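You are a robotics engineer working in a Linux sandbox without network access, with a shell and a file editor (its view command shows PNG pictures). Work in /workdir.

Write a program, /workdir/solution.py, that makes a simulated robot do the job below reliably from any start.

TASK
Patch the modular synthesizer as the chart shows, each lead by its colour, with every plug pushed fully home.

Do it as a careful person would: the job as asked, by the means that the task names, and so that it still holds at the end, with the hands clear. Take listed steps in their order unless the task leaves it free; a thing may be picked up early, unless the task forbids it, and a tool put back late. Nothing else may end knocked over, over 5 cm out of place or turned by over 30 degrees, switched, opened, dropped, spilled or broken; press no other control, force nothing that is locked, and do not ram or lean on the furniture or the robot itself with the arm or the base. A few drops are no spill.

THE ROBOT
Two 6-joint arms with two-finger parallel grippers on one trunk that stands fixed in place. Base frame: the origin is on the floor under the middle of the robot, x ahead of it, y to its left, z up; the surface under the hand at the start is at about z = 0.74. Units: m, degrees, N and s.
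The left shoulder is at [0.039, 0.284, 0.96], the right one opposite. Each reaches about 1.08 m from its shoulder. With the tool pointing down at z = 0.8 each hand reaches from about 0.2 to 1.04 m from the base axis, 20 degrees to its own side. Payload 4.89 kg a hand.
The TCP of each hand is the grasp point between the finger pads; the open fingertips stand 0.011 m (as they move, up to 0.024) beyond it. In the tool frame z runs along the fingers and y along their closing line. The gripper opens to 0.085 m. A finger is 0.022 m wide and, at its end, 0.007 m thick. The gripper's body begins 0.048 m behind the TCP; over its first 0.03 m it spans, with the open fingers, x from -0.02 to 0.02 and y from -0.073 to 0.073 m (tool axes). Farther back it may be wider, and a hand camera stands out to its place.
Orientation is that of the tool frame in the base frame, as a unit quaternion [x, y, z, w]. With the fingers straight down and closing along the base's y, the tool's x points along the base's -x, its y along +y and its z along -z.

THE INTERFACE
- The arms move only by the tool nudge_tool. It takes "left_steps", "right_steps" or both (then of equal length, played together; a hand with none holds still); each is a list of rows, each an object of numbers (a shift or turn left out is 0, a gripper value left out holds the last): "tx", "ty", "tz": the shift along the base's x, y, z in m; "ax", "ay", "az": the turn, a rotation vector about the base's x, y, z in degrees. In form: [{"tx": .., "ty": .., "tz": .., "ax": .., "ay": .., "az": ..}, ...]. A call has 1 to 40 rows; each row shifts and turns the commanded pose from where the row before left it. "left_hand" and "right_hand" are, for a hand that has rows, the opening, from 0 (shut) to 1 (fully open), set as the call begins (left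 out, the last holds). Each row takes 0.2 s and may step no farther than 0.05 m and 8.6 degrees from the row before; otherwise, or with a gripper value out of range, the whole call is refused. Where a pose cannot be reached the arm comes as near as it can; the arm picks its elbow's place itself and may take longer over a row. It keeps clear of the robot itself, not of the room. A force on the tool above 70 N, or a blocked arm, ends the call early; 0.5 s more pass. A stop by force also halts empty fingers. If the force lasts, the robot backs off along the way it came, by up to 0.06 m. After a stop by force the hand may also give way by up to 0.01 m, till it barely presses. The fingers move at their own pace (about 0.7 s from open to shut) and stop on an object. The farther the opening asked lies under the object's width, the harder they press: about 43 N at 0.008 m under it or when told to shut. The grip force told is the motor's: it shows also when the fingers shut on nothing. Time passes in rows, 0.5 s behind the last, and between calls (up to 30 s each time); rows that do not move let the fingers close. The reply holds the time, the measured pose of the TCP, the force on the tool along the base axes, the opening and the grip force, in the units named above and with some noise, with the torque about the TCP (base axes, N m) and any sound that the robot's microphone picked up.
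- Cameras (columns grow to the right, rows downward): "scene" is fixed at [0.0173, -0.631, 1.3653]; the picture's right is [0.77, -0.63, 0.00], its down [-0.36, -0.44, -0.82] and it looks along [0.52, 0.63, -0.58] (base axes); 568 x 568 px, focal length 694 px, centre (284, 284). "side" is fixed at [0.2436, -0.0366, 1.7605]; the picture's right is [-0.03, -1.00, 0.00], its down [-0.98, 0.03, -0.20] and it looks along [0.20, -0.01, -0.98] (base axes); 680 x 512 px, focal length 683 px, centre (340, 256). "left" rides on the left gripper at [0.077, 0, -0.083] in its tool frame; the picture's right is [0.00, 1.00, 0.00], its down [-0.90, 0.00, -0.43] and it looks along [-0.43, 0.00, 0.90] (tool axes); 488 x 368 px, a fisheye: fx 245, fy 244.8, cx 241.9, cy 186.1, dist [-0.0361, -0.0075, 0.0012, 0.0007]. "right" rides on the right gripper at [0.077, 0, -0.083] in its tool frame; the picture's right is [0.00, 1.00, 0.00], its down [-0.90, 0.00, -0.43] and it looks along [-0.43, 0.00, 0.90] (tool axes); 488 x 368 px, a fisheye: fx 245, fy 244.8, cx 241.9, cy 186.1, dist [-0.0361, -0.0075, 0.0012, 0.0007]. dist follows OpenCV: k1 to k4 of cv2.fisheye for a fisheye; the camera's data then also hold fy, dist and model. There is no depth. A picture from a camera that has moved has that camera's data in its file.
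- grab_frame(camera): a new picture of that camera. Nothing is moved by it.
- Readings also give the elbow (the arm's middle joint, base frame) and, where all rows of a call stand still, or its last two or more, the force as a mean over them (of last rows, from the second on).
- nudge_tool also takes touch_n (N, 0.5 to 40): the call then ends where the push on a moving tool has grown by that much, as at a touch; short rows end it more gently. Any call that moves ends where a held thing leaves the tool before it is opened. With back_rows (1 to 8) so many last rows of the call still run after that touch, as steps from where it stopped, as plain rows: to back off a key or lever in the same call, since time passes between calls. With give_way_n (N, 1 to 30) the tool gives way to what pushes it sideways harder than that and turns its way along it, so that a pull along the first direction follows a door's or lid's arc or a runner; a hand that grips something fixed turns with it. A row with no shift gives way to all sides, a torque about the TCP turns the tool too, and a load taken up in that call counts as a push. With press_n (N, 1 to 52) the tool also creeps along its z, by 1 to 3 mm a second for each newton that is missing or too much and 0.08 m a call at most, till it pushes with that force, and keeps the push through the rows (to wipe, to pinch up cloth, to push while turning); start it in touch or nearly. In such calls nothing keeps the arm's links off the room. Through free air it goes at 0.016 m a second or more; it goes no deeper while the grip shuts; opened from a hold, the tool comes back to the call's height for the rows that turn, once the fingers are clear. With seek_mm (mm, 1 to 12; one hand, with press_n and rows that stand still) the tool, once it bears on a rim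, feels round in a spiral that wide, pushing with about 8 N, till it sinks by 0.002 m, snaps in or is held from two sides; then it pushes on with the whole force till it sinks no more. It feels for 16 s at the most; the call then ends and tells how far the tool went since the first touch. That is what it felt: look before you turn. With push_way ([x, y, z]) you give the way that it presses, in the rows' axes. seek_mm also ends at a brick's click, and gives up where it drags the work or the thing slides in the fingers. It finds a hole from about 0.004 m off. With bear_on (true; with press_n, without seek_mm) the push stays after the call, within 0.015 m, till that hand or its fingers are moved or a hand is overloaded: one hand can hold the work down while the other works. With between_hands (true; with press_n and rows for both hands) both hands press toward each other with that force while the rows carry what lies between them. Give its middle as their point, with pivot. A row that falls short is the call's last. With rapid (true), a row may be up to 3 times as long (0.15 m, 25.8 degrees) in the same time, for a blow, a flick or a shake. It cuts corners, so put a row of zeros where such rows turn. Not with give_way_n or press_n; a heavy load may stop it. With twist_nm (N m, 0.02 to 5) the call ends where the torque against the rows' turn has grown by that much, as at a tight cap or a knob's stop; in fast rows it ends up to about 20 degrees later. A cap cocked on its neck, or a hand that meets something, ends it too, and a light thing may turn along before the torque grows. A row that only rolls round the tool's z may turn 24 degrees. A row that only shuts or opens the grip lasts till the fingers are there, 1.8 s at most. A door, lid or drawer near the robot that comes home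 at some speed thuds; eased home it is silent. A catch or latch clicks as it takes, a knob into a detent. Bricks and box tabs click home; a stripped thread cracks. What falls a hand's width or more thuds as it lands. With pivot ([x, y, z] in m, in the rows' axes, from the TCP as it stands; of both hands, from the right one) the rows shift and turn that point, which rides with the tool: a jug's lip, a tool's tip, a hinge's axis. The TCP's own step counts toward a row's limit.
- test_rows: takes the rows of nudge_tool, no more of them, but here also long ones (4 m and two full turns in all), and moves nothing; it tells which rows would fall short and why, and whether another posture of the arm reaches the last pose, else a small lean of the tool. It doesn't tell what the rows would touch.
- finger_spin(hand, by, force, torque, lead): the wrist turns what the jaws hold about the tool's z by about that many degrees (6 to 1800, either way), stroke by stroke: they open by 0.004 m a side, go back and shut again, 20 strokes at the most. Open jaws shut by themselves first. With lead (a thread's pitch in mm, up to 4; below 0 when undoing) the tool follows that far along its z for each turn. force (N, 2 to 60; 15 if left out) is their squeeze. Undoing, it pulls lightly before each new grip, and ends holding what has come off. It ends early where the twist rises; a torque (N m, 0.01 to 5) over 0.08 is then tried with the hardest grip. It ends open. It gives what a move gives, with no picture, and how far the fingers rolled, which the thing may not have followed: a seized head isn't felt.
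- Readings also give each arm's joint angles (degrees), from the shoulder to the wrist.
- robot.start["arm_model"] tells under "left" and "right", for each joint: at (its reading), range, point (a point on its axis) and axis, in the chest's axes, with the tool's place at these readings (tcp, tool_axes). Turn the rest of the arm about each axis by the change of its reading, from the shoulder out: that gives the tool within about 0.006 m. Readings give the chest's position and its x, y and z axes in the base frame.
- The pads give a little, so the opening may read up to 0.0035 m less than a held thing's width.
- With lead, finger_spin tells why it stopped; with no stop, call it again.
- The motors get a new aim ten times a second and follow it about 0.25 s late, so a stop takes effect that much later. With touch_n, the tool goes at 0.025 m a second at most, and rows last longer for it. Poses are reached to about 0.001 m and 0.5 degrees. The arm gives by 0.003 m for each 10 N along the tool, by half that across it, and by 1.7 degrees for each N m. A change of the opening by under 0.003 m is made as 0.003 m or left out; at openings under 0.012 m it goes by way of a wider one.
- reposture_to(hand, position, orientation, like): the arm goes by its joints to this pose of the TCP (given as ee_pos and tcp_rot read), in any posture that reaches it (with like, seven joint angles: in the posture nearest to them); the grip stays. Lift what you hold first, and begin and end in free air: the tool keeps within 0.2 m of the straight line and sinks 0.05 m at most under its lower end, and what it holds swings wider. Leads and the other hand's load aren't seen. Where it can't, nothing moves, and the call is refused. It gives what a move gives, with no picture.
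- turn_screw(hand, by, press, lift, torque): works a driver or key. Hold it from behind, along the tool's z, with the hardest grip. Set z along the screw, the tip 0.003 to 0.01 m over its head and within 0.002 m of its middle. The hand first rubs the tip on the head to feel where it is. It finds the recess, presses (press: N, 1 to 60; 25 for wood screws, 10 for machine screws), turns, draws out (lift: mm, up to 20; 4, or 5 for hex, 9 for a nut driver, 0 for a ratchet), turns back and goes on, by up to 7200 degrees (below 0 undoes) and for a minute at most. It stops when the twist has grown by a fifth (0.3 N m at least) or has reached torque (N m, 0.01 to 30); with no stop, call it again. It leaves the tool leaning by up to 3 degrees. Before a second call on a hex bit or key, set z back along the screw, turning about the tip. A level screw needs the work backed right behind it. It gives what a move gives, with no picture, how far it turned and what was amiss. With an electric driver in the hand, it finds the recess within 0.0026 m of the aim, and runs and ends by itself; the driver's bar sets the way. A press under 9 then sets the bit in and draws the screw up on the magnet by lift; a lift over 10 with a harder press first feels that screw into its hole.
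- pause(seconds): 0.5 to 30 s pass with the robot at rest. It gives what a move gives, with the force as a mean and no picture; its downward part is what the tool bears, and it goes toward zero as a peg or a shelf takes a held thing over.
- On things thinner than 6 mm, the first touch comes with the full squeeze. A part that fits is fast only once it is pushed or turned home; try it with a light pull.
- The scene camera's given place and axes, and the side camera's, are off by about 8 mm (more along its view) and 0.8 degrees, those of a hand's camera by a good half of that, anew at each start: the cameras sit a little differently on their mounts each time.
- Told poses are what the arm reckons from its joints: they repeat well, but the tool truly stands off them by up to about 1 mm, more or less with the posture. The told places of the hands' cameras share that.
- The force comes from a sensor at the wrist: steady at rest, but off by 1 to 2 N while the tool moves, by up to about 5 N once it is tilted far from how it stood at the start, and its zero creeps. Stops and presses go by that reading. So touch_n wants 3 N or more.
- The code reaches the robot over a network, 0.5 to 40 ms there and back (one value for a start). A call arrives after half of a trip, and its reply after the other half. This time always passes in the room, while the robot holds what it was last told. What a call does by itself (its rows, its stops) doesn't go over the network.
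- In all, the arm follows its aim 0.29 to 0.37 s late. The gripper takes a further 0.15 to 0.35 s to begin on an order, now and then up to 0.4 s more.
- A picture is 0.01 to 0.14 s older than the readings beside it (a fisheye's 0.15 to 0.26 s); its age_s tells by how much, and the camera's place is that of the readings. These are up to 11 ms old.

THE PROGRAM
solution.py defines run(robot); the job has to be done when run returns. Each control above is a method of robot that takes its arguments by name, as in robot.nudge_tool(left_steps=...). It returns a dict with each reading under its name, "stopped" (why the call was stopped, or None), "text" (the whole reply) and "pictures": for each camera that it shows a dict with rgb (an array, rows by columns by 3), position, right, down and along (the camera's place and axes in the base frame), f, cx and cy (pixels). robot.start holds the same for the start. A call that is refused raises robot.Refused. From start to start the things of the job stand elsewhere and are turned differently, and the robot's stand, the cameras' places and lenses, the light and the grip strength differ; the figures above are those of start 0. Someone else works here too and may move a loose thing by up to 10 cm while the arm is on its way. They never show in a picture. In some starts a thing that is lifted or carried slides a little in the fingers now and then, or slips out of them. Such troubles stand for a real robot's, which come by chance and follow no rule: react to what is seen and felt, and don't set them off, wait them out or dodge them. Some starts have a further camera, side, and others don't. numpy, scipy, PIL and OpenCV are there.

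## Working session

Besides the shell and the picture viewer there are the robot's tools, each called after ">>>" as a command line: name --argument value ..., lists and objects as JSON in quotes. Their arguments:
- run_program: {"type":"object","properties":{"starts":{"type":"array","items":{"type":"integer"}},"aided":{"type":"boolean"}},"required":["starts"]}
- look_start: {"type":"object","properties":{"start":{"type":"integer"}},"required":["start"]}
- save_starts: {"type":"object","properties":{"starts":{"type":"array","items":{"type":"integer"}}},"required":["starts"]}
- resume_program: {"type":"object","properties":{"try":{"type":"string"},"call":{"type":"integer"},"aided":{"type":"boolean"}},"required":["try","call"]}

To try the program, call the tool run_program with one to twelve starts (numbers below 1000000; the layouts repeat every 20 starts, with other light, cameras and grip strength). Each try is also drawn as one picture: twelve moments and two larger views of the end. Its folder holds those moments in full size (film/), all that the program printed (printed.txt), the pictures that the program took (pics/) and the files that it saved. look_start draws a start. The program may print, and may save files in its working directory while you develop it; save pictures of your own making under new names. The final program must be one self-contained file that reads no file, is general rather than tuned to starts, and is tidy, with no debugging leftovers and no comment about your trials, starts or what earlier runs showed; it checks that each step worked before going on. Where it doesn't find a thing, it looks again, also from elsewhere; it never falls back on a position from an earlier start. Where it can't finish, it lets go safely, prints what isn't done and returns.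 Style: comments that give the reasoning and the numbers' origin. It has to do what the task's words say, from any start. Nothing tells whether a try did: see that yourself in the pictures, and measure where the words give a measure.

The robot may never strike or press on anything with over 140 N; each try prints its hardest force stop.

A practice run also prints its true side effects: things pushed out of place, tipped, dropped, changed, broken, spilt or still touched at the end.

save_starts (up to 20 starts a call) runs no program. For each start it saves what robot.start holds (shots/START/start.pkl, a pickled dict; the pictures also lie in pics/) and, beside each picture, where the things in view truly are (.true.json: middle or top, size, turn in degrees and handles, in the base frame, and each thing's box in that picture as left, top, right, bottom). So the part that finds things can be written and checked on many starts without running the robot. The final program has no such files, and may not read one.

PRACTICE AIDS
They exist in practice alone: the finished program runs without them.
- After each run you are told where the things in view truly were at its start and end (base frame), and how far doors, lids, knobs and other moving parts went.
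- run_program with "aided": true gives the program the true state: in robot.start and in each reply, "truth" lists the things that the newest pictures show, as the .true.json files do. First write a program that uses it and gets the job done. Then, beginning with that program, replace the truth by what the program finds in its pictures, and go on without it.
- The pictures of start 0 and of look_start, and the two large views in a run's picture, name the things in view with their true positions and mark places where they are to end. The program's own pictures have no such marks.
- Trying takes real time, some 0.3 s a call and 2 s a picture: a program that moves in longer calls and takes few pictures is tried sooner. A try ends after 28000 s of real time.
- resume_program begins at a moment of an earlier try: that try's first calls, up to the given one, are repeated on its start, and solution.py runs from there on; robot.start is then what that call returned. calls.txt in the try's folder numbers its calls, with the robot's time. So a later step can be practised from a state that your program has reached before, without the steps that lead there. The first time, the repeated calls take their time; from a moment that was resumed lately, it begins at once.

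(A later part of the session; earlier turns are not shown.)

View /workdir/v/a.png

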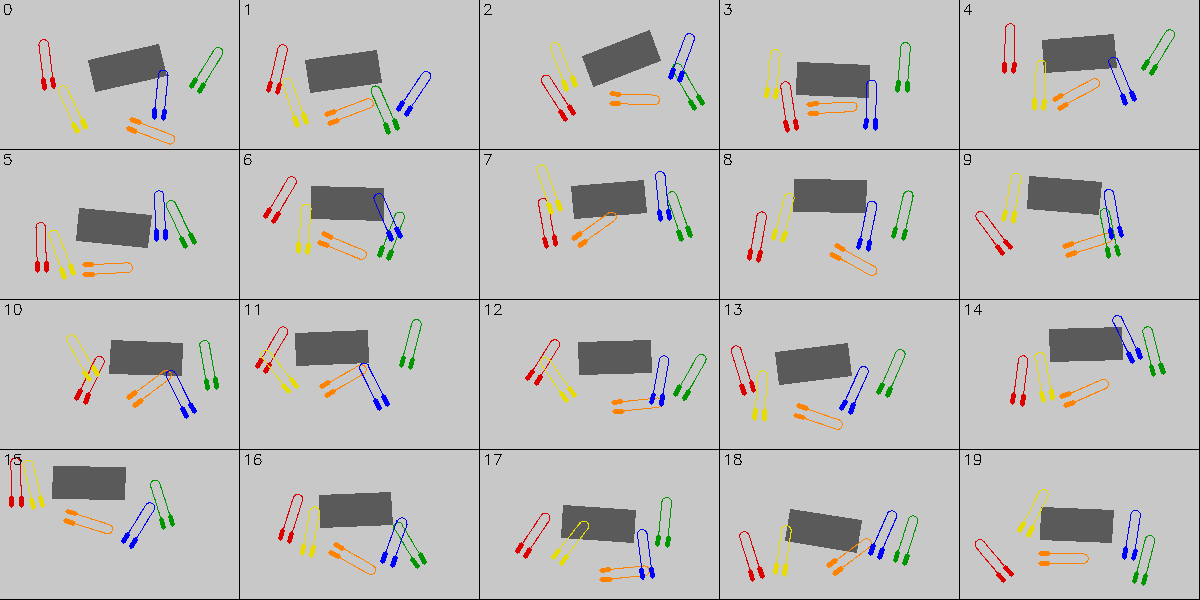

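```bash
cd /workdir; ls; wc -l src/*.py
```

```text
build.sh
dev.py
e1.py
e2.py
e3.py
e4.py
e5.py
e6.py
e7.py
explib.py
lay.py
lg.py
lib0.py
mont.py
pics
resume.py
runs
shots
solution.py
src
src_v1
start0
sy.py
t1.py
t2.py
t3.py
t4.py
t5.py
t6.py
t7.py
t8.py
t9.py
tr.py
v
  172 src/a_base.py
  113 src/b_view.py
  183 src/c_boards.py
  169 src/d_plugs.py
   32 src/dev_hands.py
   98 src/e_room.py
  195 src/f_hands.py
  101 src/g_grasps.py
  343 src/h_job.py
   18 src/x_exp.py
   93 src/z_dev.py
 1517 total
```

```bash
cd /workdir; cat src/a_base.py src/b_view.py
```

```text
import cv2
import numpy as np
from scipy import ndimage, optimize
from scipy.spatial import cKDTree
from scipy.spatial.transform import Rotation

UP = np.array([0.0, 0.0, 1.0])
HANDS = ("left", "right")
OTHER = {"left": "right", "right": "left"}
SIDE = {"left": 1.0, "right": -1.0}     # sign of y on the hand's own side
TABLE_Z = 0.74
FULL_OPEN = 0.085


def unit(v):
    return v / np.linalg.norm(v, axis=-1, keepdims=True)


def heading(degrees):
    """The level unit vector at this angle from the base's x."""
    a = np.radians(degrees)
    return np.array([np.cos(a), np.sin(a), 0.0])


def turn(rotvec):
    return Rotation.from_rotvec(rotvec).as_matrix()


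def angle_between(a, b):
    return np.degrees(np.arccos(np.clip(unit(a) @ unit(b), -1, 1)))


def aim(yaw, lean):
    """Tool axes with the fingers leaning from straight down toward `yaw`.

    The camera rides on the side that faces away from `yaw`.
    """
    down = np.diag([-1.0, 1.0, -1.0])
    return turn(UP * np.radians(yaw)) @ turn([0, -np.radians(lean), 0]) @ down


def ramp(x, zero, one):
    return np.clip((x - zero) / (one - zero), 0.0, 1.0)


def search(score, middle, spread, step):
    """The best point within `spread` of `middle` and its score: a grid, then ever finer ones round the best."""
    def grid(centre, half, step):
        axes = [c + s * np.arange(-round(h / s), round(h / s) + 1) for c, h, s in zip(centre, half, step)]
        return np.stack(np.meshgrid(*axes), -1).reshape(-1, len(axes))

    points, step = grid(middle, spread, step), np.array(step)
    for keep in (24, 8, 3, 1):
        scores = np.concatenate([score(points[k:k + 4000]) for k in range(0, len(points), 4000)])
        best, step = points[np.argsort(-scores)[:keep]], step / 2
        points = np.concatenate([grid(point, step, step) for point in best])
    return best[0], float(scores.max())


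# ---------------------------------------------------------------- robot shape

def finger_reach(width):
    """How far the fingertips stand beyond the TCP: they swing on 57 mm links."""
    return 0.024 - 0.057 + np.sqrt(0.057 ** 2 - (width / 2 - 0.005) ** 2)


def finger_boxes(width):
    """The two fingers as (low corner, high corner) in the tool frame."""
    tip, inner = finger_reach(width), width / 2
    return [(np.array([-0.011, y, tip - 0.044]), np.array([0.011, y + 0.013, tip]))
            for y in (inner, -inner - 0.013)]


def chain(a, b, radius, count):
    """Spheres (x, y, z, radius) from a to b; a and b may be stacks of points."""
    t = np.linspace(0, 1, count)[:, None]
    centres = np.asarray(a)[..., None, :] * (1 - t) + np.asarray(b)[..., None, :] * t
    return np.concatenate([centres, np.full(centres.shape[:-1] + (1,), radius)], -1)


def gripper_spheres(width):
    """The gripper behind its fingers, in the tool frame, as measured from side views."""
    tip, half, opened = finger_reach(width), width / 2, width / FULL_OPEN
    parts = [chain([0, -0.022, -0.070], [0, 0.022, -0.070], 0.024, 3),         # palm
             chain([0, 0, -0.110], [0, 0, -0.240], 0.040, 6),                   # motor and wrist
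             chain([-0.043, 0, -0.092], [-0.043, 0, -0.112], 0.026, 2),         # box at its back
             chain([0.082, 0, -0.098], [0.082, 0, -0.098], 0.023, 1)]           # camera
    for s in (1, -1):
        knuckle = [0, s * (0.057 + 0.010 * opened), -0.067 - 0.019 * opened]
        parts.append(chain([0, s * (half + 0.022), tip - 0.051], knuckle, 0.013, 5))
        parts.append(chain([0, s * (half + 0.004), tip - 0.050], [0, s * 0.013, -0.060], 0.016, 3))
    return np.concatenate(parts)


def finger_points(width):
    """Points on the fingers' outlines, as spheres of no size."""
    grids = [np.stack(np.meshgrid(*map(np.linspace, lo, hi, (3, 2, 4))), -1).reshape(-1, 3)
             for lo, hi in finger_boxes(width)]
    return np.pad(np.concatenate(grids), ((0, 0), (0, 1)))


def placed(spheres, p, R):
    """Tool-frame spheres at one pose or at a stack of poses."""
    centres = p[..., None, :] + spheres[:, :3] @ np.swapaxes(R, -1, -2)
    radii = np.broadcast_to(spheres[:, 3:], centres.shape[:-1] + (1,))
    return np.concatenate([centres, radii], -1)


class Arm:
    """Closed-form kinematics of one arm, in the elbow-up posture that it starts in."""

    def __init__(self, model, chest):
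        point, axis = np.array(model["point"]) + chest, np.array(model["axis"])
        tcp, across = np.array(model["tcp"]) + chest, axis[1]

        def in_plane(v):
            return np.linalg.norm(v - (v @ across) * across)

        wrist = point[5] + ((tcp - point[5]) @ axis[5]) * axis[5]
        self.base, self.sense = point[0], np.sign(axis[0][2])
        self.offset = (wrist - self.base) @ across
        self.upper, self.fore = in_plane(point[3] - point[1]), in_plane(point[4] - point[3])
        self.link, self.tool = np.linalg.norm(wrist - point[5]), np.linalg.norm(tcp - wrist)
        self.limits = np.delete(np.array(model["range"]), 2, 0)     # the third entry is no joint

    def solve(self, p, R):
        """Joint angles (NaN out of reach) and the links' spheres for a stack of poses."""
        x, z = R[..., 0], R[..., 2]
        wrist = p - self.tool * z
        d = wrist - self.base
        with np.errstate(invalid="ignore"):
            swing = np.arctan2(d[:, 1], d[:, 0]) - np.arcsin(self.offset / np.hypot(d[:, 0], d[:, 1]))
            out = np.stack([np.cos(swing), np.sin(swing), 0 * swing], -1)
            across = np.cross(UP, out)
            link = unit(np.cross(z, across))
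            cuff = wrist - self.link * link
            r, h = ((cuff - self.base) * out).sum(-1), cuff[:, 2] - self.base[2]
            bend = np.arccos((r * r + h * h - self.upper ** 2 - self.fore ** 2) / (2 * self.upper * self.fore))
        lift = np.arctan2(r, h) - np.arctan2(self.fore * np.sin(bend), self.upper + self.fore * np.cos(bend))
        pitch = lift + bend + np.arctan2(link[:, 2], (link * out).sum(-1))
        tilt = np.pi / 2 - self.sense * np.arcsin((z * across).sum(-1))
        roll = -self.sense * np.arctan2((np.cross(link, x) * z).sum(-1), -(link * x).sum(-1))
        joints = np.degrees(np.stack([self.sense * swing, lift, bend, pitch, tilt, roll], -1))
        elbow = self.base + self.upper * (np.sin(lift)[:, None] * out + np.cos(lift)[:, None] * UP)
        aside = self.offset * across
        spheres = np.concatenate([chain(self.base + aside, elbow + aside, 0.062, 6),
                                  chain(elbow, cuff - aside, 0.055, 8),
                                  chain(cuff - 1.2 * aside, cuff, 0.050, 4),
                                  chain(cuff - 0.02 * link, wrist, 0.050, 4),
                                  chain(wrist - 0.02 * z, wrist, 0.048, 2)], 1)
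        return joints, spheres

    def slack(self, joints):
        """Degrees left to the nearest joint stop; a near-straight elbow counts as one."""
        room = np.minimum(joints - self.limits[:, 0], self.limits[:, 1] - joints).min(-1)
        return np.nan_to_num(np.minimum(room, joints[:, 2] - 15), nan=-90.0)


def poses_between(start, goal, count):
    """Poses evenly spaced on the straight move from `start` to `goal`, without the start itself."""
    t = np.arange(1, count + 1)[:, None] / count
    rotvec = Rotation.from_matrix(goal[1] @ start[1].T).as_rotvec()
    return start[0] + t * (goal[0] - start[0]), turn(t * rotvec) @ start[1]


def poses_along(start, goals, step, degrees):
    """Poses on straight moves through `goals`, at most `step` and `degrees` apart."""
    legs = []
    for a, b in zip([start] + goals, goals):
        angle = np.degrees(Rotation.from_matrix(b[1] @ a[1].T).magnitude())
        legs.append(poses_between(a, b, int(max(np.linalg.norm(b[0] - a[0]) / step, angle / degrees)) + 1))
    return tuple(np.concatenate(part) for part in zip(*legs))


# -------------------------------------------------------------------- cameras

FAR = 10.0


class Lens:
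    """What belongs to one hand's camera: its fisheye model, mounting error and colour cast."""

    def __init__(self, picture):
        self.focal = np.array([picture["f"], picture.get("fy", picture["f"])])
        self.centre = np.array([picture["cx"], picture["cy"]])
        self.k = np.array(picture.get("dist", np.zeros(4)))
        self.mount = np.zeros(6)        # rotation vector and shift, in the camera's axes
        self.gain = np.ones(3, np.float32)
        rows, cols = picture["rgb"].shape[:2]
        m = (np.stack(np.meshgrid(np.arange(cols), np.arange(rows)), -1) - self.centre) / self.focal
        radius = np.maximum(np.linalg.norm(m, axis=-1), 1e-9)
        table = np.linspace(0, 1.5, 1500)
        theta = np.interp(radius, self.distort(table), table)
        self.rays = np.dstack([m * (np.sin(theta) / radius)[..., None], np.cos(theta)])
        self.lit = radius < 1.02        # the fisheye's image circle; the corners are black

    def distort(self, theta):
        t = theta * theta
        return theta * (1 + t * (self.k[0] + t * (self.k[1] + t * (self.k[2] + t * self.k[3]))))

    def pixel(self, q):
        r = np.maximum(np.hypot(q[..., 0], q[..., 1]), 1e-9)
        theta = np.minimum(np.arctan2(r, q[..., 2]), 1.5)
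        return q[..., :2] * (self.distort(theta) / r)[..., None] * self.focal + self.centre


class View:
    """One picture of a hand's camera, with the shape of the robot when it was taken."""

    def __init__(self, hand, picture, lens, grippers, links):
        self.hand, self.lens, self.raw = hand, lens, picture["rgb"]
        self.grippers, self.links = grippers, links     # {hand: (p, R, width)}, other arm's spheres
        u, _, vt = np.linalg.svd(np.array([picture[k] for k in ("right", "down", "along")]).T)
        self.told = (np.array(picture["position"]), u @ vt)
        self.refresh()

    def refresh(self):
        """Apply the lens's present calibration."""
        self.eye, self.axes = self.mounted(self.lens.mount)
        self.rgb = self.raw.astype(np.float32) * self.lens.gain
        self.cache = {}

    def mounted(self, error):
        eye, axes = self.told
        return eye + axes @ error[3:], axes @ turn(error[:3])

    def pixel(self, points):
        return self.lens.pixel((points - self.eye) @ self.axes)

    def rays(self, window=np.s_[:, :]):
        return self.lens.rays[window] @ self.axes.T

    def sample(self, image, points, smooth=True):
        """Values of `image` where the points appear; zero outside the picture."""
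        uv = self.pixel(points).astype(np.float32).reshape(-1, 2)
        n = len(uv)
        grid = np.pad(uv, ((0, -n % 1024), (0, 0))).reshape(-1, 1024, 2)    # remap wants a 2-D map
        got = cv2.remap(image, grid, None, cv2.INTER_LINEAR if smooth else cv2.INTER_NEAREST)
        return got.reshape((-1,) + image.shape[2:])[:n].reshape(points.shape[:-1] + image.shape[2:])

    def free_range(self):
        """How far each pixel sees before it meets the robot; zero in the black corners."""
        if "range" not in self.cache:
            rays = self.rays(np.s_[::2, ::2]).astype(np.float32)
            depth = np.where(self.lens.lit[::2, ::2], FAR, 0.0)
            spheres = [self.links]
            for p, R, width in self.grippers.values():
                body = placed(gripper_spheres(width), p, R)
                spheres.append(body[np.linalg.norm(body[:, :3] - self.eye, axis=1) > body[:, 3] + 0.008])
                for lo, hi in finger_boxes(width):
                    depth = np.minimum(depth, box_depth((self.eye - p) @ R, rays @ R, lo - 0.0005, hi + 0.0005))
            spheres = np.concatenate(spheres)
            distances = np.linalg.norm(spheres[:, :3] - self.eye, axis=1)
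            cones = np.sqrt(1 - np.minimum((spheres[:, 3] + 0.003) / distances, 1) ** 2)
            hit = rays @ unit(spheres[:, :3] - self.eye).T.astype(np.float32) > cones
            depth = np.minimum(depth, np.where(hit, (distances - spheres[:, 3]).astype(np.float32), FAR).min(-1))
            size = self.raw.shape[1::-1]
            self.cache["range"] = cv2.resize(depth.astype(np.float32), size, interpolation=cv2.INTER_NEAREST)
        return self.cache["range"]

    def open_pixels(self):
        """1 where the picture surely shows the room and not the robot, else 0."""
        if "open" not in self.cache:
            self.cache["open"] = cv2.erode((self.free_range() == FAR).astype(np.float32), np.ones((7, 7)))
        return self.cache["open"]

    def sees(self, points):
        return self.sample(self.free_range(), points, False) > np.linalg.norm(points - self.eye, axis=-1)


def box_depth(origin, rays, lo, hi):
    """Distance along each ray to an axis-aligned box; infinite where it misses."""
    with np.errstate(divide="ignore", invalid="ignore"):
        a, b = (lo - origin) / rays, (hi - origin) / rays
    enter, leave = np.minimum(a, b).max(-1), np.maximum(a, b).min(-1)
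    return np.where((enter <= leave) & (leave > 0), enter, np.inf)


def balance_colours(lens, views):
    """Set the gains that make the grey table, most of any overhead picture, neutral."""
    pixels = np.concatenate([v.raw[v.open_pixels() > 0] for v in views]).astype(np.float32)
    level = np.median(pixels, axis=0)
    for spread in (0.3, 0.15):
        level = np.median(pixels[np.abs(pixels / level - 1).max(1) < spread], axis=0)
    lens.gain = (1 / level).astype(np.float32)
```

```bash
cd /workdir; cat src/c_boards.py src/d_plugs.py src/e_room.py
```

```text
# ------------------------------------------------------- synthesizer and chart
# Both stand on the table, so each has a place (x, y, yaw). Their own frames have x to
# the back, y to the left and z up from the table. Sizes and colours were measured in
# rectified pictures; colours are relative to the table's grey.

MODULE_COLOURS = [(1.5, 1.5, 1.55), (0.45, 0.45, 0.45), (1.65, 1.6, 1.4), (0.65, 0.8, 1.0), (1.5, 1.5, 1.55)]
JACKS = [(module, row) for row in ("rear", "front") for module in range(5)]

MODULE_PITCH = 0.056
JACK_ROWS = {"rear": -0.0045, "front": -0.0445}
PANEL_HEIGHT, JACK_HEIGHT, KNOB_HEIGHT = 0.050, 0.052, 0.064
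SYNTH_HALF = np.array([0.067, 0.150])

CHART_LEAN = np.radians(28)
CHART_PITCH = 0.0775
CHART_ROWS = {"rear": 0.163, "front": 0.107}
CHART_HALF_WIDTH, CHART_LENGTH = 0.21, 0.30


def to_base(place, local):
    """Points of a thing's own frame in the base frame; `place` may be a stack."""
    x, y, yaw = (np.asarray(place)[..., i, None] for i in range(3))
    c, s = np.cos(np.radians(yaw)), np.sin(np.radians(yaw))
    a, b, z = np.asarray(local, x.dtype).reshape(-1, 3).T
    points = np.stack(np.broadcast_arrays(x + c * a - s * b, y + s * a + c * b, TABLE_Z + z), -1)
    return points.reshape(np.shape(place)[:-1] + np.shape(local))


def to_own(place, points):
    return (points - [place[0], place[1], TABLE_Z]) @ turn(UP * np.radians(place[2]))


def on_panel(jack):
    return np.array([JACK_ROWS[jack[1]], (2 - jack[0]) * MODULE_PITCH, JACK_HEIGHT])


def on_chart(left, up):
    return [up * np.sin(CHART_LEAN), left, up * np.cos(CHART_LEAN)]


def synth_pattern():
    """Points on the five modules, the wooden cheeks and the table round them, with their colours."""
    spots = []
    for back in (-0.052, -0.030, 0.008, 0.052):
        for module, colour in enumerate(MODULE_COLOURS):
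            spots += [([back, (2 - module) * MODULE_PITCH + side, PANEL_HEIGHT], colour) for side in (-0.018, 0.018)]
        spots += [([back, side, PANEL_HEIGHT], (1.0, 0.66, 0.45)) for side in (-0.145, 0.145)]
    for back in (-0.085, 0.085):
        spots += [([back, (2 - module) * MODULE_PITCH, PANEL_HEIGHT], (0.8, 0.8, 0.8)) for module in range(5)]
    return tuple(np.array(column) for column in zip(*spots))


def chart_pattern():
    """Points on the chart's drawing of the modules and on its white margin, with their colours."""
    spots = []
    for module, colour in enumerate(MODULE_COLOURS):
        middle = (2 - module) * CHART_PITCH
        for up in (0.087, 0.130, 0.190, 0.232):
            spots += [(on_chart(middle + side, up), colour) for side in (-0.031, 0.031)]
        for side in (-0.018, 0.018):
            spots.append((on_chart(middle + side, 0.213), (0.45, 0.45, 0.45)))      # a drawn knob
            spots += [(on_chart(middle + side, up), (1.6, 1.6, 1.6)) for up in (0.012, 0.072)]
    return tuple(np.array(column) for column in zip(*spots))


def tones(rgb):
    """Brightness and warmth, in a form in which a change of light only adds a constant."""
    log = np.log(rgb + 0.1)
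    return np.stack([log.mean(-1), 1.5 * (log[..., 0] - log[..., 2])], -1).astype(np.float32)


def likeness(views, pattern, places):
    """Correlation of the pattern with the pictures at each place, weighted by what is in view."""
    local, expected = pattern[0], tones(pattern[1])
    points = to_base(places.astype(np.float32), local)
    total, weight = 0.0, 0.3        # a glimpse of a corner must not score like a full view
    for view in views:
        if "tones" not in view.cache:
            view.cache["tones"] = np.dstack([tones(cv2.GaussianBlur(view.rgb, (0, 0), 1.0)), view.open_pixels()])
        seen = view.sample(view.cache["tones"], points)
        w = (seen[..., 2:] > 0.99).astype(np.float32)
        n = np.maximum(w.sum(1, keepdims=True), 1)
        a, b = (w * (t - (w * t).sum(1, keepdims=True) / n) for t in (seen[..., :2], expected))
        share = (n[:, 0, 0] / len(local)) ** 2
        total = total + share * (a * b).sum((1, 2)) / np.sqrt((a * a).sum((1, 2)) * (b * b).sum((1, 2)) + 1e-3)
        weight = weight + share
    return total / weight


def locate(views, pattern, middle, spread):
    """The best place for a pattern within `spread` of `middle`, and its score."""
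    return search(lambda places: likeness(views, pattern, places), middle, spread, (0.012, 0.012, 8.0))


RING_PIXEL = 0.00035


def ring_filters(radius=0.007, count=8):
    """An orthonormal set of zero-mean round patterns, and the disc that they cover."""
    n = int(radius / RING_PIXEL) + 1
    r = np.hypot(*np.mgrid[-n:n + 1, -n:n + 1]) * RING_PIXEL / radius
    window = np.sqrt(ramp(r, 1.0, 0.85))
    waves = np.linalg.qr(np.stack([(window * np.cos(np.pi * k * r)).ravel() for k in range(count)], 1))[0]
    return [(window * wave.reshape(r.shape)).astype(np.float32) for wave in waves.T], (window ** 2).astype(np.float32)


def find_rings(view, place, jacks, reach):
    """Pixels of these jacks' centres, sought within `reach` of where `place` puts them.

    A jack's metal ring is lighter or darker than its module and may flash in the light, so
    what is sought is only roundness: the share of the contrast that round patterns explain.
    """
    filters, disc = ring_filters()
    rim, n = len(disc) // 2, int(reach / RING_PIXEL)
    offsets = np.stack(np.mgrid[-n - rim:n + rim + 1, -n - rim:n + rim + 1], -1) * RING_PIXEL
    offsets = np.pad(offsets, ((0, 0), (0, 0), (0, 1)))
    grey, maps = view.rgb.mean(-1), {}
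    for jack in jacks:
        points = to_base(place, on_panel(jack) + offsets)
        if view.sample(view.open_pixels(), points[n:-n:4, n:-n:4]).min() < 0.5:
            continue
        patch = view.sample(grey, points)
        patch -= patch.mean()
        parts = [cv2.matchTemplate(patch, f, cv2.TM_CCORR) ** 2 for f in filters]
        contrast = cv2.matchTemplate(patch * patch, disc, cv2.TM_CCORR) - parts[0]
        maps[jack] = sum(parts[1:]) / (contrast + 0.001 * disc.sum())
    if not maps:
        return {}
    # All jacks are off by about the same shift; that keeps a printed "O" from passing for one.
    near = int(0.003 / RING_PIXEL)
    common = sum(ndimage.gaussian_filter(ndimage.maximum_filter(m, near), near / 2) for m in maps.values())
    i0, j0 = np.unravel_index(common.argmax(), common.shape)
    around = np.hypot(*(np.indices(common.shape) - np.array([i0, j0])[:, None, None])) < 1.5 * near
    found = {}
    for jack, m in maps.items():
        i, j = np.unravel_index((m * around).argmax(), m.shape)
        if m[i, j] > 0.5 and 0 < i < 2 * n and 0 < j < 2 * n and m[i, j] == m[i - 1:i + 2, j - 1:j + 2].max():
            shift = [k - n + (a - c) / (2 * (a - 2 * b + c) - 1e-9)
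                     for k, (a, b, c) in ((i, m[i - 1:i + 2, j]), (j, m[i, j - 1:j + 2]))]
            found[jack] = view.pixel(to_base(place, on_panel(jack) + np.append(shift, 0) * RING_PIXEL))
    return found


def fit_panel(views, place, jacks, reach, lenses=()):
    """Refine the synthesizer's place from its empty jacks' rings, and with it the given lenses' mounts.

    Returns the place and how many ring sightings agree with it.
    """
    sightings = [(view, rings) for view in views for rings in [find_rings(view, place, jacks, reach)] if rings]
    if not sightings:
        return place, 0
    local = [np.array([on_panel(jack) for jack in rings]) for _, rings in sightings]
    pixels = [np.array(list(rings.values())) for _, rings in sightings]
    # Unknowns are in units of their expected size: the mounts are off by about 0.5 degrees and
    # 5 mm, and the arm's reckoning by about half a millimetre in each single picture.
    place_unit, mount_unit = np.array([0.01, 0.01, 3.0]), np.repeat([0.008, 0.005], 3)
    arm_unit = np.repeat([0.0008, 0.0004], 3)

    def unpack(x):
        blocks = x[3:].reshape(-1, 6)
        return place + x[:3] * place_unit, blocks[:len(lenses)] * mount_unit, blocks[len(lenses):] * arm_unit

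    def misses(x):
        where, mounts, wobbles = unpack(x)
        out = []
        for (view, _), points, uv, wobble in zip(sightings, local, pixels, wobbles):
            mount = mounts[lenses.index(view.lens)] if view.lens in lenses else view.lens.mount
            eye, axes = view.mounted(mount + wobble)
            out.append(view.lens.pixel((to_base(where, points) - eye) @ axes) - uv)
        return np.concatenate(out)

    def residuals(x):
        e = misses(x) / 0.2     # a ring's centre is found to about 0.2 pixels
        return np.concatenate([(e / (1 + (e * e).sum(1, keepdims=True) / 9) ** 0.25).ravel(), x])

    x = optimize.least_squares(residuals, np.zeros(3 + 6 * (len(lenses) + len(sightings))), max_nfev=25).x
    where, mounts, _ = unpack(x)
    agree = int((np.linalg.norm(misses(x), axis=1) < 1.0).sum())
    for lens, mount in zip(lenses, mounts):
        lens.mount = mount
    return where, agree


# ---------------------------------------------------------------------- plugs

# Hue (degrees) and saturation of each lead once the table is made neutral, and how far the hue
# may stray: half the way to the next colour on the table (another lead, a teal block, a module).
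LEAD_COLOURS = {"red": (2.0, 0.65, 10), "orange": (22.0, 0.76, 10), "yellow": (46.5, 0.76, 11),
                "green": (131.0, 0.52, 25), "blue": (223.5, 0.63, 12)}

PIN_LENGTH, BARREL_LENGTH, BARREL_RADIUS = 0.014, 0.024, 0.006
# The outline as (distance behind the barrel's face, radius): barrel, strain relief, start of the cord.
OUTLINE = np.array([(s, BARREL_RADIUS) for s in (0.002, 0.004, 0.008, 0.012, 0.017, 0.021)]
                   + [(0.029, 0.0038), (0.033, 0.0032), (0.038, 0.0022), (0.041, 0.0022)])


class Plug:
    """A plug by the middle of its barrel's face and the way from there to its cord."""

    def __init__(self, face, back, score=0.0):
        self.face, self.back, self.score = face, back, score
        self.tip, self.middle = face - PIN_LENGTH * back, face + BARREL_LENGTH / 2 * back

    def carried(self, p, R):
        """This plug, given in a tool frame, in the base frame."""
        return Plug(p + R @ self.face, R @ self.back, self.score)

    def seen_from(self, p, R):
        return Plug((self.face - p) @ R, self.back @ R, self.score)


def coloured(view, colour):
    """For each pixel, the share of it that a lead of this colour covers."""
    if colour not in view.cache:
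        hue, saturation, value = cv2.split(cv2.cvtColor(cv2.GaussianBlur(view.rgb, (0, 0), 0.5), cv2.COLOR_RGB2HSV))
        own_hue, own_saturation, stray = LEAD_COLOURS[colour]
        chroma = saturation * value * ramp(np.abs((hue - own_hue + 180) % 360 - 180) / stray, 1.2, 0.7)
        # Saturation tells a lead from duller things (the 0.1 mutes the grain in black parts);
        # the comparison with the nearby peak puts the edge halfway whatever lies behind it.
        strong = chroma / (value + 0.1) / (0.92 * own_saturation)
        edge = chroma / (cv2.dilate(chroma, np.ones((5, 5))) + 0.01)
        view.cache[colour] = np.minimum(np.minimum(strong, edge / 0.9), 1).astype(np.float32)
    return view.cache[colour]


def signed_distance(share, zoom):
    """Distance in pixels to the half-share edge, positive inside, on a grid `zoom` times finer."""
    inside = (cv2.resize(share, None, fx=zoom, fy=zoom, interpolation=cv2.INTER_LINEAR) > 0.5).astype(np.uint8)
    inner, outer = (np.minimum(cv2.distanceTransform(m, cv2.DIST_L2, 5), 1000) for m in (inside, 1 - inside))
    return np.where(inside, inner - 0.5, 0.5 - outer) / zoom


def barrel_points(views, colour, lo, hi):
    """The likeliest points in a box to lie in a barrel: of the right thickness from all sides."""
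    points = np.stack(np.meshgrid(*[np.arange(a, b, 0.004, np.float32) for a, b in zip(lo, hi)]), -1).reshape(-1, 3)
    hits = np.zeros(len(points))
    for view in views:
        hits += view.sample(coloured(view, colour), points) > 0.5
    points = points[hits >= 2]
    if not len(points):
        return []
    total, weight = 0.0, 0.5
    for view in views:
        depth = signed_distance(coloured(view, colour), 1).astype(np.float32)
        radius = BARREL_RADIUS * view.lens.focal[0] / np.linalg.norm(points - view.eye, axis=1)
        own, around = (view.sample(m, points) / radius for m in (depth, cv2.dilate(depth, np.ones((9, 9)))))
        seen = view.sees(points)
        total = total + seen * ramp(own, 0.25, 0.75) * ramp(around, 1.8, 1.3)
        weight = weight + seen
    score, best = total / weight, []
    while len(best) < 10 and score.max() > 0.2:
        best.append(points[score.argmax()])
        score[np.linalg.norm(points - best[-1], axis=1) < 0.015] = 0
    return best


def picture_axes(view, face, back):
    """Across and along a plug as the camera sees it, and how far its face bulges out in that view."""
    sight = unit(face - view.eye)
    across = unit(np.cross(back, sight) + 1e-9)
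    return across, np.cross(sight, across), BARREL_RADIUS * np.abs((back * sight).sum(-1, keepdims=True))


def plug_score(views, colour, face, back):
    """For stacks of poses: near 1 where all views show a blunt barrel, alone, with a thin tail."""
    parts = {"barrel": [(s, a) for s in (0.003, 0.009, 0.015, 0.021) for a in (-0.003, 0.003)],
             "tail": [(0.029, 0), (0.035, 0), (0.041, 0)],
             "beside": [(s, a) for s in (0.003, 0.012, 0.021) for a in (-0.0095, 0.0095)],
             "neck": [(0.039, -0.0045), (0.039, 0.0045)],
             "ahead": [(0, -0.003), (0, 0.003)]}
    s, a = np.concatenate(list(parts.values())).astype(np.float32).T[..., None]
    part = np.repeat(list(parts), [len(spots) for spots in parts.values()])
    filled, count = 0.0, 0.0
    for view in views:
        across, along, bulge = (v[:, None] for v in picture_axes(view, face, back))
        points = face[:, None] + s * back[:, None] + a * across - (part == "ahead")[:, None] * (bulge + 0.004) * along
        share, seen = ramp(view.sample(coloured(view, colour), points), 0.2, 0.6), view.sees(points)
        filled, count = filled + share * seen, count + seen

    def share_of(name):
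        return filled[:, part == name].sum(1) / (count[:, part == name].sum(1) + 0.1)

    # A bent cord may cover one side of the neck; only a thick thing covers both.
    neck = (filled / (count + 0.1))[:, part == "neck"].min(1)
    return (share_of("barrel") * (0.3 + 0.7 * share_of("tail"))
            * ramp(share_of("beside"), 0.6, 0) * (1 - neck) * (1 - 0.8 * share_of("ahead")))


def fit_plug(views, colour, plug, pads=None):
    """Lay a plug's outline on the colour's edges in all views.

    `pads` is the pose of a hand that holds it; its pads keep the plug in their middle plane.
    """
    zoom, maps = 3, []
    for view in views:
        half = int(0.045 * view.lens.focal[0] / np.linalg.norm(plug.middle - view.eye))
        corner = np.round(view.pixel(plug.middle)) - half
        crop = cv2.getRectSubPix(coloured(view, colour), (2 * half + 1,) * 2, tuple(map(float, corner + half)))
        maps.append((corner, signed_distance(crop, zoom)))
    sideways = np.linalg.svd(plug.back[None])[2][1:]
    arc = np.radians([50, 62, 118, 130])[:, None]       # the pin hides the middle of the face's rim

    def pose(x):
        return plug.face + 0.01 * x[:3], unit(plug.back + 0.3 * x[3:] @ sideways)

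    def outline(view, face, back):
        across, along, bulge = picture_axes(view, face, back)
        sides = [face + OUTLINE[:, :1] * back + k * OUTLINE[:, 1:] * across for k in (-1, 1)]
        return np.concatenate(sides + [face + BARREL_RADIUS * np.cos(arc) * across - bulge * np.sin(arc) * along])

    def residuals(x, seen, tolerance):
        face, back = pose(x)
        out = [x]
        for view, (corner, distance), use in zip(views, maps, seen):
            uv = (view.pixel(outline(view, face, back)[use]) - corner + 0.5) * zoom - 0.5
            e = ndimage.map_coordinates(distance, uv.T[::-1], order=1, mode="nearest") / 0.5    # good to half a pixel
            out.append(e / np.sqrt(1 + (e / tolerance) ** 2))
        if pads is not None:
            out.append([(face - pads[0]) @ pads[1][:, 1] / 0.0002, back @ pads[1][:, 1] / 0.005])
        return np.concatenate(out)

    x = np.zeros(5)
    for tolerance in (6.0, 2.0):
        seen = [view.sees(outline(view, *pose(x))) for view in views]
        x = optimize.least_squares(lambda y: residuals(y - 1, seen, tolerance), x + 1, diff_step=0.01, max_nfev=20).x - 1
    face, back = pose(x)
    return Plug(face, back, float(plug_score(views, colour, face[None], back[None])[0]))


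def all_ways(count=300):
    """Unit vectors spread evenly over the sphere."""
    z, a = np.linspace(-1, 1, count), np.arange(count) * np.pi * (3 - np.sqrt(5))
    return np.stack([np.sqrt(1 - z * z) * np.cos(a), np.sqrt(1 - z * z) * np.sin(a), z], -1)


def find_plugs(views, colour, lo, hi):
    """The plugs of this colour in a box, in any attitude, the surest first."""
    backs = np.repeat(all_ways(), 6, 0)
    behind = np.tile(np.linspace(0.003, 0.023, 6), len(backs) // 6)[:, None]
    found = []
    for point in barrel_points(views, colour, lo, hi):
        faces = point - behind * backs
        scores = plug_score(views, colour, faces, backs)
        if scores.max() > 0.25:
            found.append(fit_plug(views, colour, Plug(faces[scores.argmax()], backs[scores.argmax()])))
    distinct = []
    for plug in sorted(found, key=lambda p: -p.score):
        if all(np.linalg.norm(plug.middle - other.middle) > 0.011 for other in distinct):
            distinct.append(plug)
    return distinct


# ------------------------------------------------------------ chart's reading

def read_chart(views, place):
    """{colour: its two jacks, left one first}, or None unless every drawn lead has two clear ends."""
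    ring = [(0.0055 * np.cos(a), 0.0055 * np.sin(a)) for a in np.arange(8) * np.pi / 4]     # dots are 8.5 mm in radius
    shifts = np.arange(-0.010, 0.0101, 0.002)
    local = np.array([[[on_chart((2 - module) * CHART_PITCH + a + left, CHART_ROWS[row] + b + up) for a, b in ring]
                       for module, row in JACKS] for left in shifts for up in shifts])
    points = to_base(place, local)
    filled, count = 0.0, 0.1
    for view in views:
        seen = view.sees(points)
        filled = filled + np.stack([(seen * (view.sample(coloured(view, c), points) > 0.5)).sum(-1) for c in LEAD_COLOURS], -1)
        count = count + seen.sum(-1, keepdims=True)
    shares = filled / count
    shares = shares[shares.max(-1).sum(-1).argmax()]
    # A drawn cord that only crosses a jack covers under a third of the ring, a dot most of it.
    if ((shares.max(-1) > 0.35) & (shares.max(-1) < 0.6)).any():
        return None
    ends = {c: sorted(jack for jack, share in zip(JACKS, column) if share >= 0.6) for c, column in zip(LEAD_COLOURS, shares.T)}
    patch = {colour: jacks for colour, jacks in ends.items() if jacks}
    return patch if patch and all(len(jacks) == 2 for jacks in patch.values()) else None


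# ------------------------------------------------------------------ obstacles

CELL = 0.01
GRID_ORIGIN = np.array([0.0, -0.85, TABLE_Z])
GRID_SHAPE = (120, 171, 40)
CHART_DEPTH = 0.193


def bare(view):
    """1 where a pixel shows bare table: wide, smooth and grey, which a pale label or cap is not."""
    if "bare" not in view.cache:
        _, saturation, value = cv2.split(cv2.cvtColor(cv2.GaussianBlur(view.rgb, (0, 0), 1.2), cv2.COLOR_RGB2HSV))
        slope = np.hypot(*np.gradient(np.log(value + 0.1)))
        smooth = (saturation < 0.13) & (value > 0.35) & (slope < 0.03) & (view.open_pixels() > 0)
        labels, _ = ndimage.label(ndimage.binary_opening(smooth, iterations=1))
        wide = (np.bincount(labels.ravel()) > 2500)[labels] & (labels > 0)
        view.cache["bare"] = ndimage.binary_dilation(wide).astype(np.float32)
    return view.cache["bare"]


def box_distance(points, lo, hi):
    outside = np.maximum(np.subtract(lo, points), np.subtract(points, hi))
    return np.linalg.norm(np.maximum(outside, 0), axis=-1) + np.minimum(outside.max(-1), 0)


class Room:
    """What stands on the table: the synthesizer and chart by their sizes, the rest as carved from views.

    A point is free if some view shows bare table behind it, and solid if every view that
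    should show table behind it shows something else.
    """

    def __init__(self, views, synth, chart):
        self.synth = synth
        cells = GRID_ORIGIN + CELL * np.stack(np.indices(GRID_SHAPE[:2] + (1,)), -1)[:, :, 0]
        covered = ~np.any([view.sample(bare(view), cells) > 0.9 for view in views], axis=0)
        # The table is convex, so what lies outside the hull of its bare part is floor.
        labels, _ = ndimage.label(~covered)
        largest = np.argwhere(labels == np.bincount(labels.ravel())[1:].argmax() + 1)
        table = cv2.fillConvexPoly(np.zeros(GRID_SHAPE[:2], np.uint8), cv2.convexHull(largest[:, ::-1].astype(np.int32)), 1)
        self.table = table = cv2.erode(table, np.ones((3, 3)))
        covered &= (table > 0) & (np.abs(to_own(synth, cells)[..., :2]) > SYNTH_HALF + 0.02).any(-1)

        levels = np.arange(1, 26) * CELL
        points, free, judged = cells[covered][:, None] + levels[:, None] * UP, False, False
        for view in views:
            behind = view.eye + (points - view.eye) * ((view.eye[2] - TABLE_Z) / np.maximum(view.eye[2] - points[..., 2:], 1e-3))
            on_table = ndimage.map_coordinates(table, np.moveaxis((behind - GRID_ORIGIN)[..., :2] / CELL, -1, 0), order=0) > 0
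            judged |= on_table & (view.sample(view.open_pixels(), points) > 0.9)
            free |= view.sample(bare(view), points) > 0.9
        solid = judged & ~free
        # A column ends at its first gap of 3 cm: a pale label may cut a shorter one into a bottle.
        unbroken = np.logical_and.accumulate(ndimage.maximum_filter1d(solid, 3, origin=-1), axis=1)
        heights = np.zeros(GRID_SHAPE[:2])
        heights[covered] = (levels * solid * unbroken).max(1)
        # Leads are left out by their lowness; the rest grows by a cell for what carving nibbled off.
        heights = ndimage.maximum_filter(np.where(heights < 0.035, -1.0, heights + CELL), 3)
        back, left, _ = np.moveaxis(to_own(chart, cells), -1, 0)
        under_chart = (np.abs(left) < CHART_HALF_WIDTH + CELL) & (back > -CELL) & (back < CHART_DEPTH)
        heights[under_chart] = np.minimum((back + CELL) / np.tan(CHART_LEAN), CHART_LENGTH * np.cos(CHART_LEAN))[under_chart]
        self.heights = heights
        self.distance = (ndimage.distance_transform_edt(np.arange(GRID_SHAPE[2]) * CELL > heights[..., None]) - 0.5) * CELL

    def clearance(self, spheres):
        """For each sphere, the gap to the nearest thing."""
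        centres = spheres[..., :3]
        own = to_own(self.synth, centres)
        gaps = [centres[..., 2] - TABLE_Z,
                box_distance(own, np.append(-SYNTH_HALF, 0), np.append(SYNTH_HALF, JACK_HEIGHT)),
                box_distance(own, [0.02, -SYNTH_HALF[1], 0], np.append(SYNTH_HALF, KNOB_HEIGHT)),
                ndimage.map_coordinates(self.distance, np.moveaxis((centres - GRID_ORIGIN) / CELL, -1, 0), order=1, mode="nearest")]
        return np.minimum.reduce(gaps) - spheres[..., 3]
```

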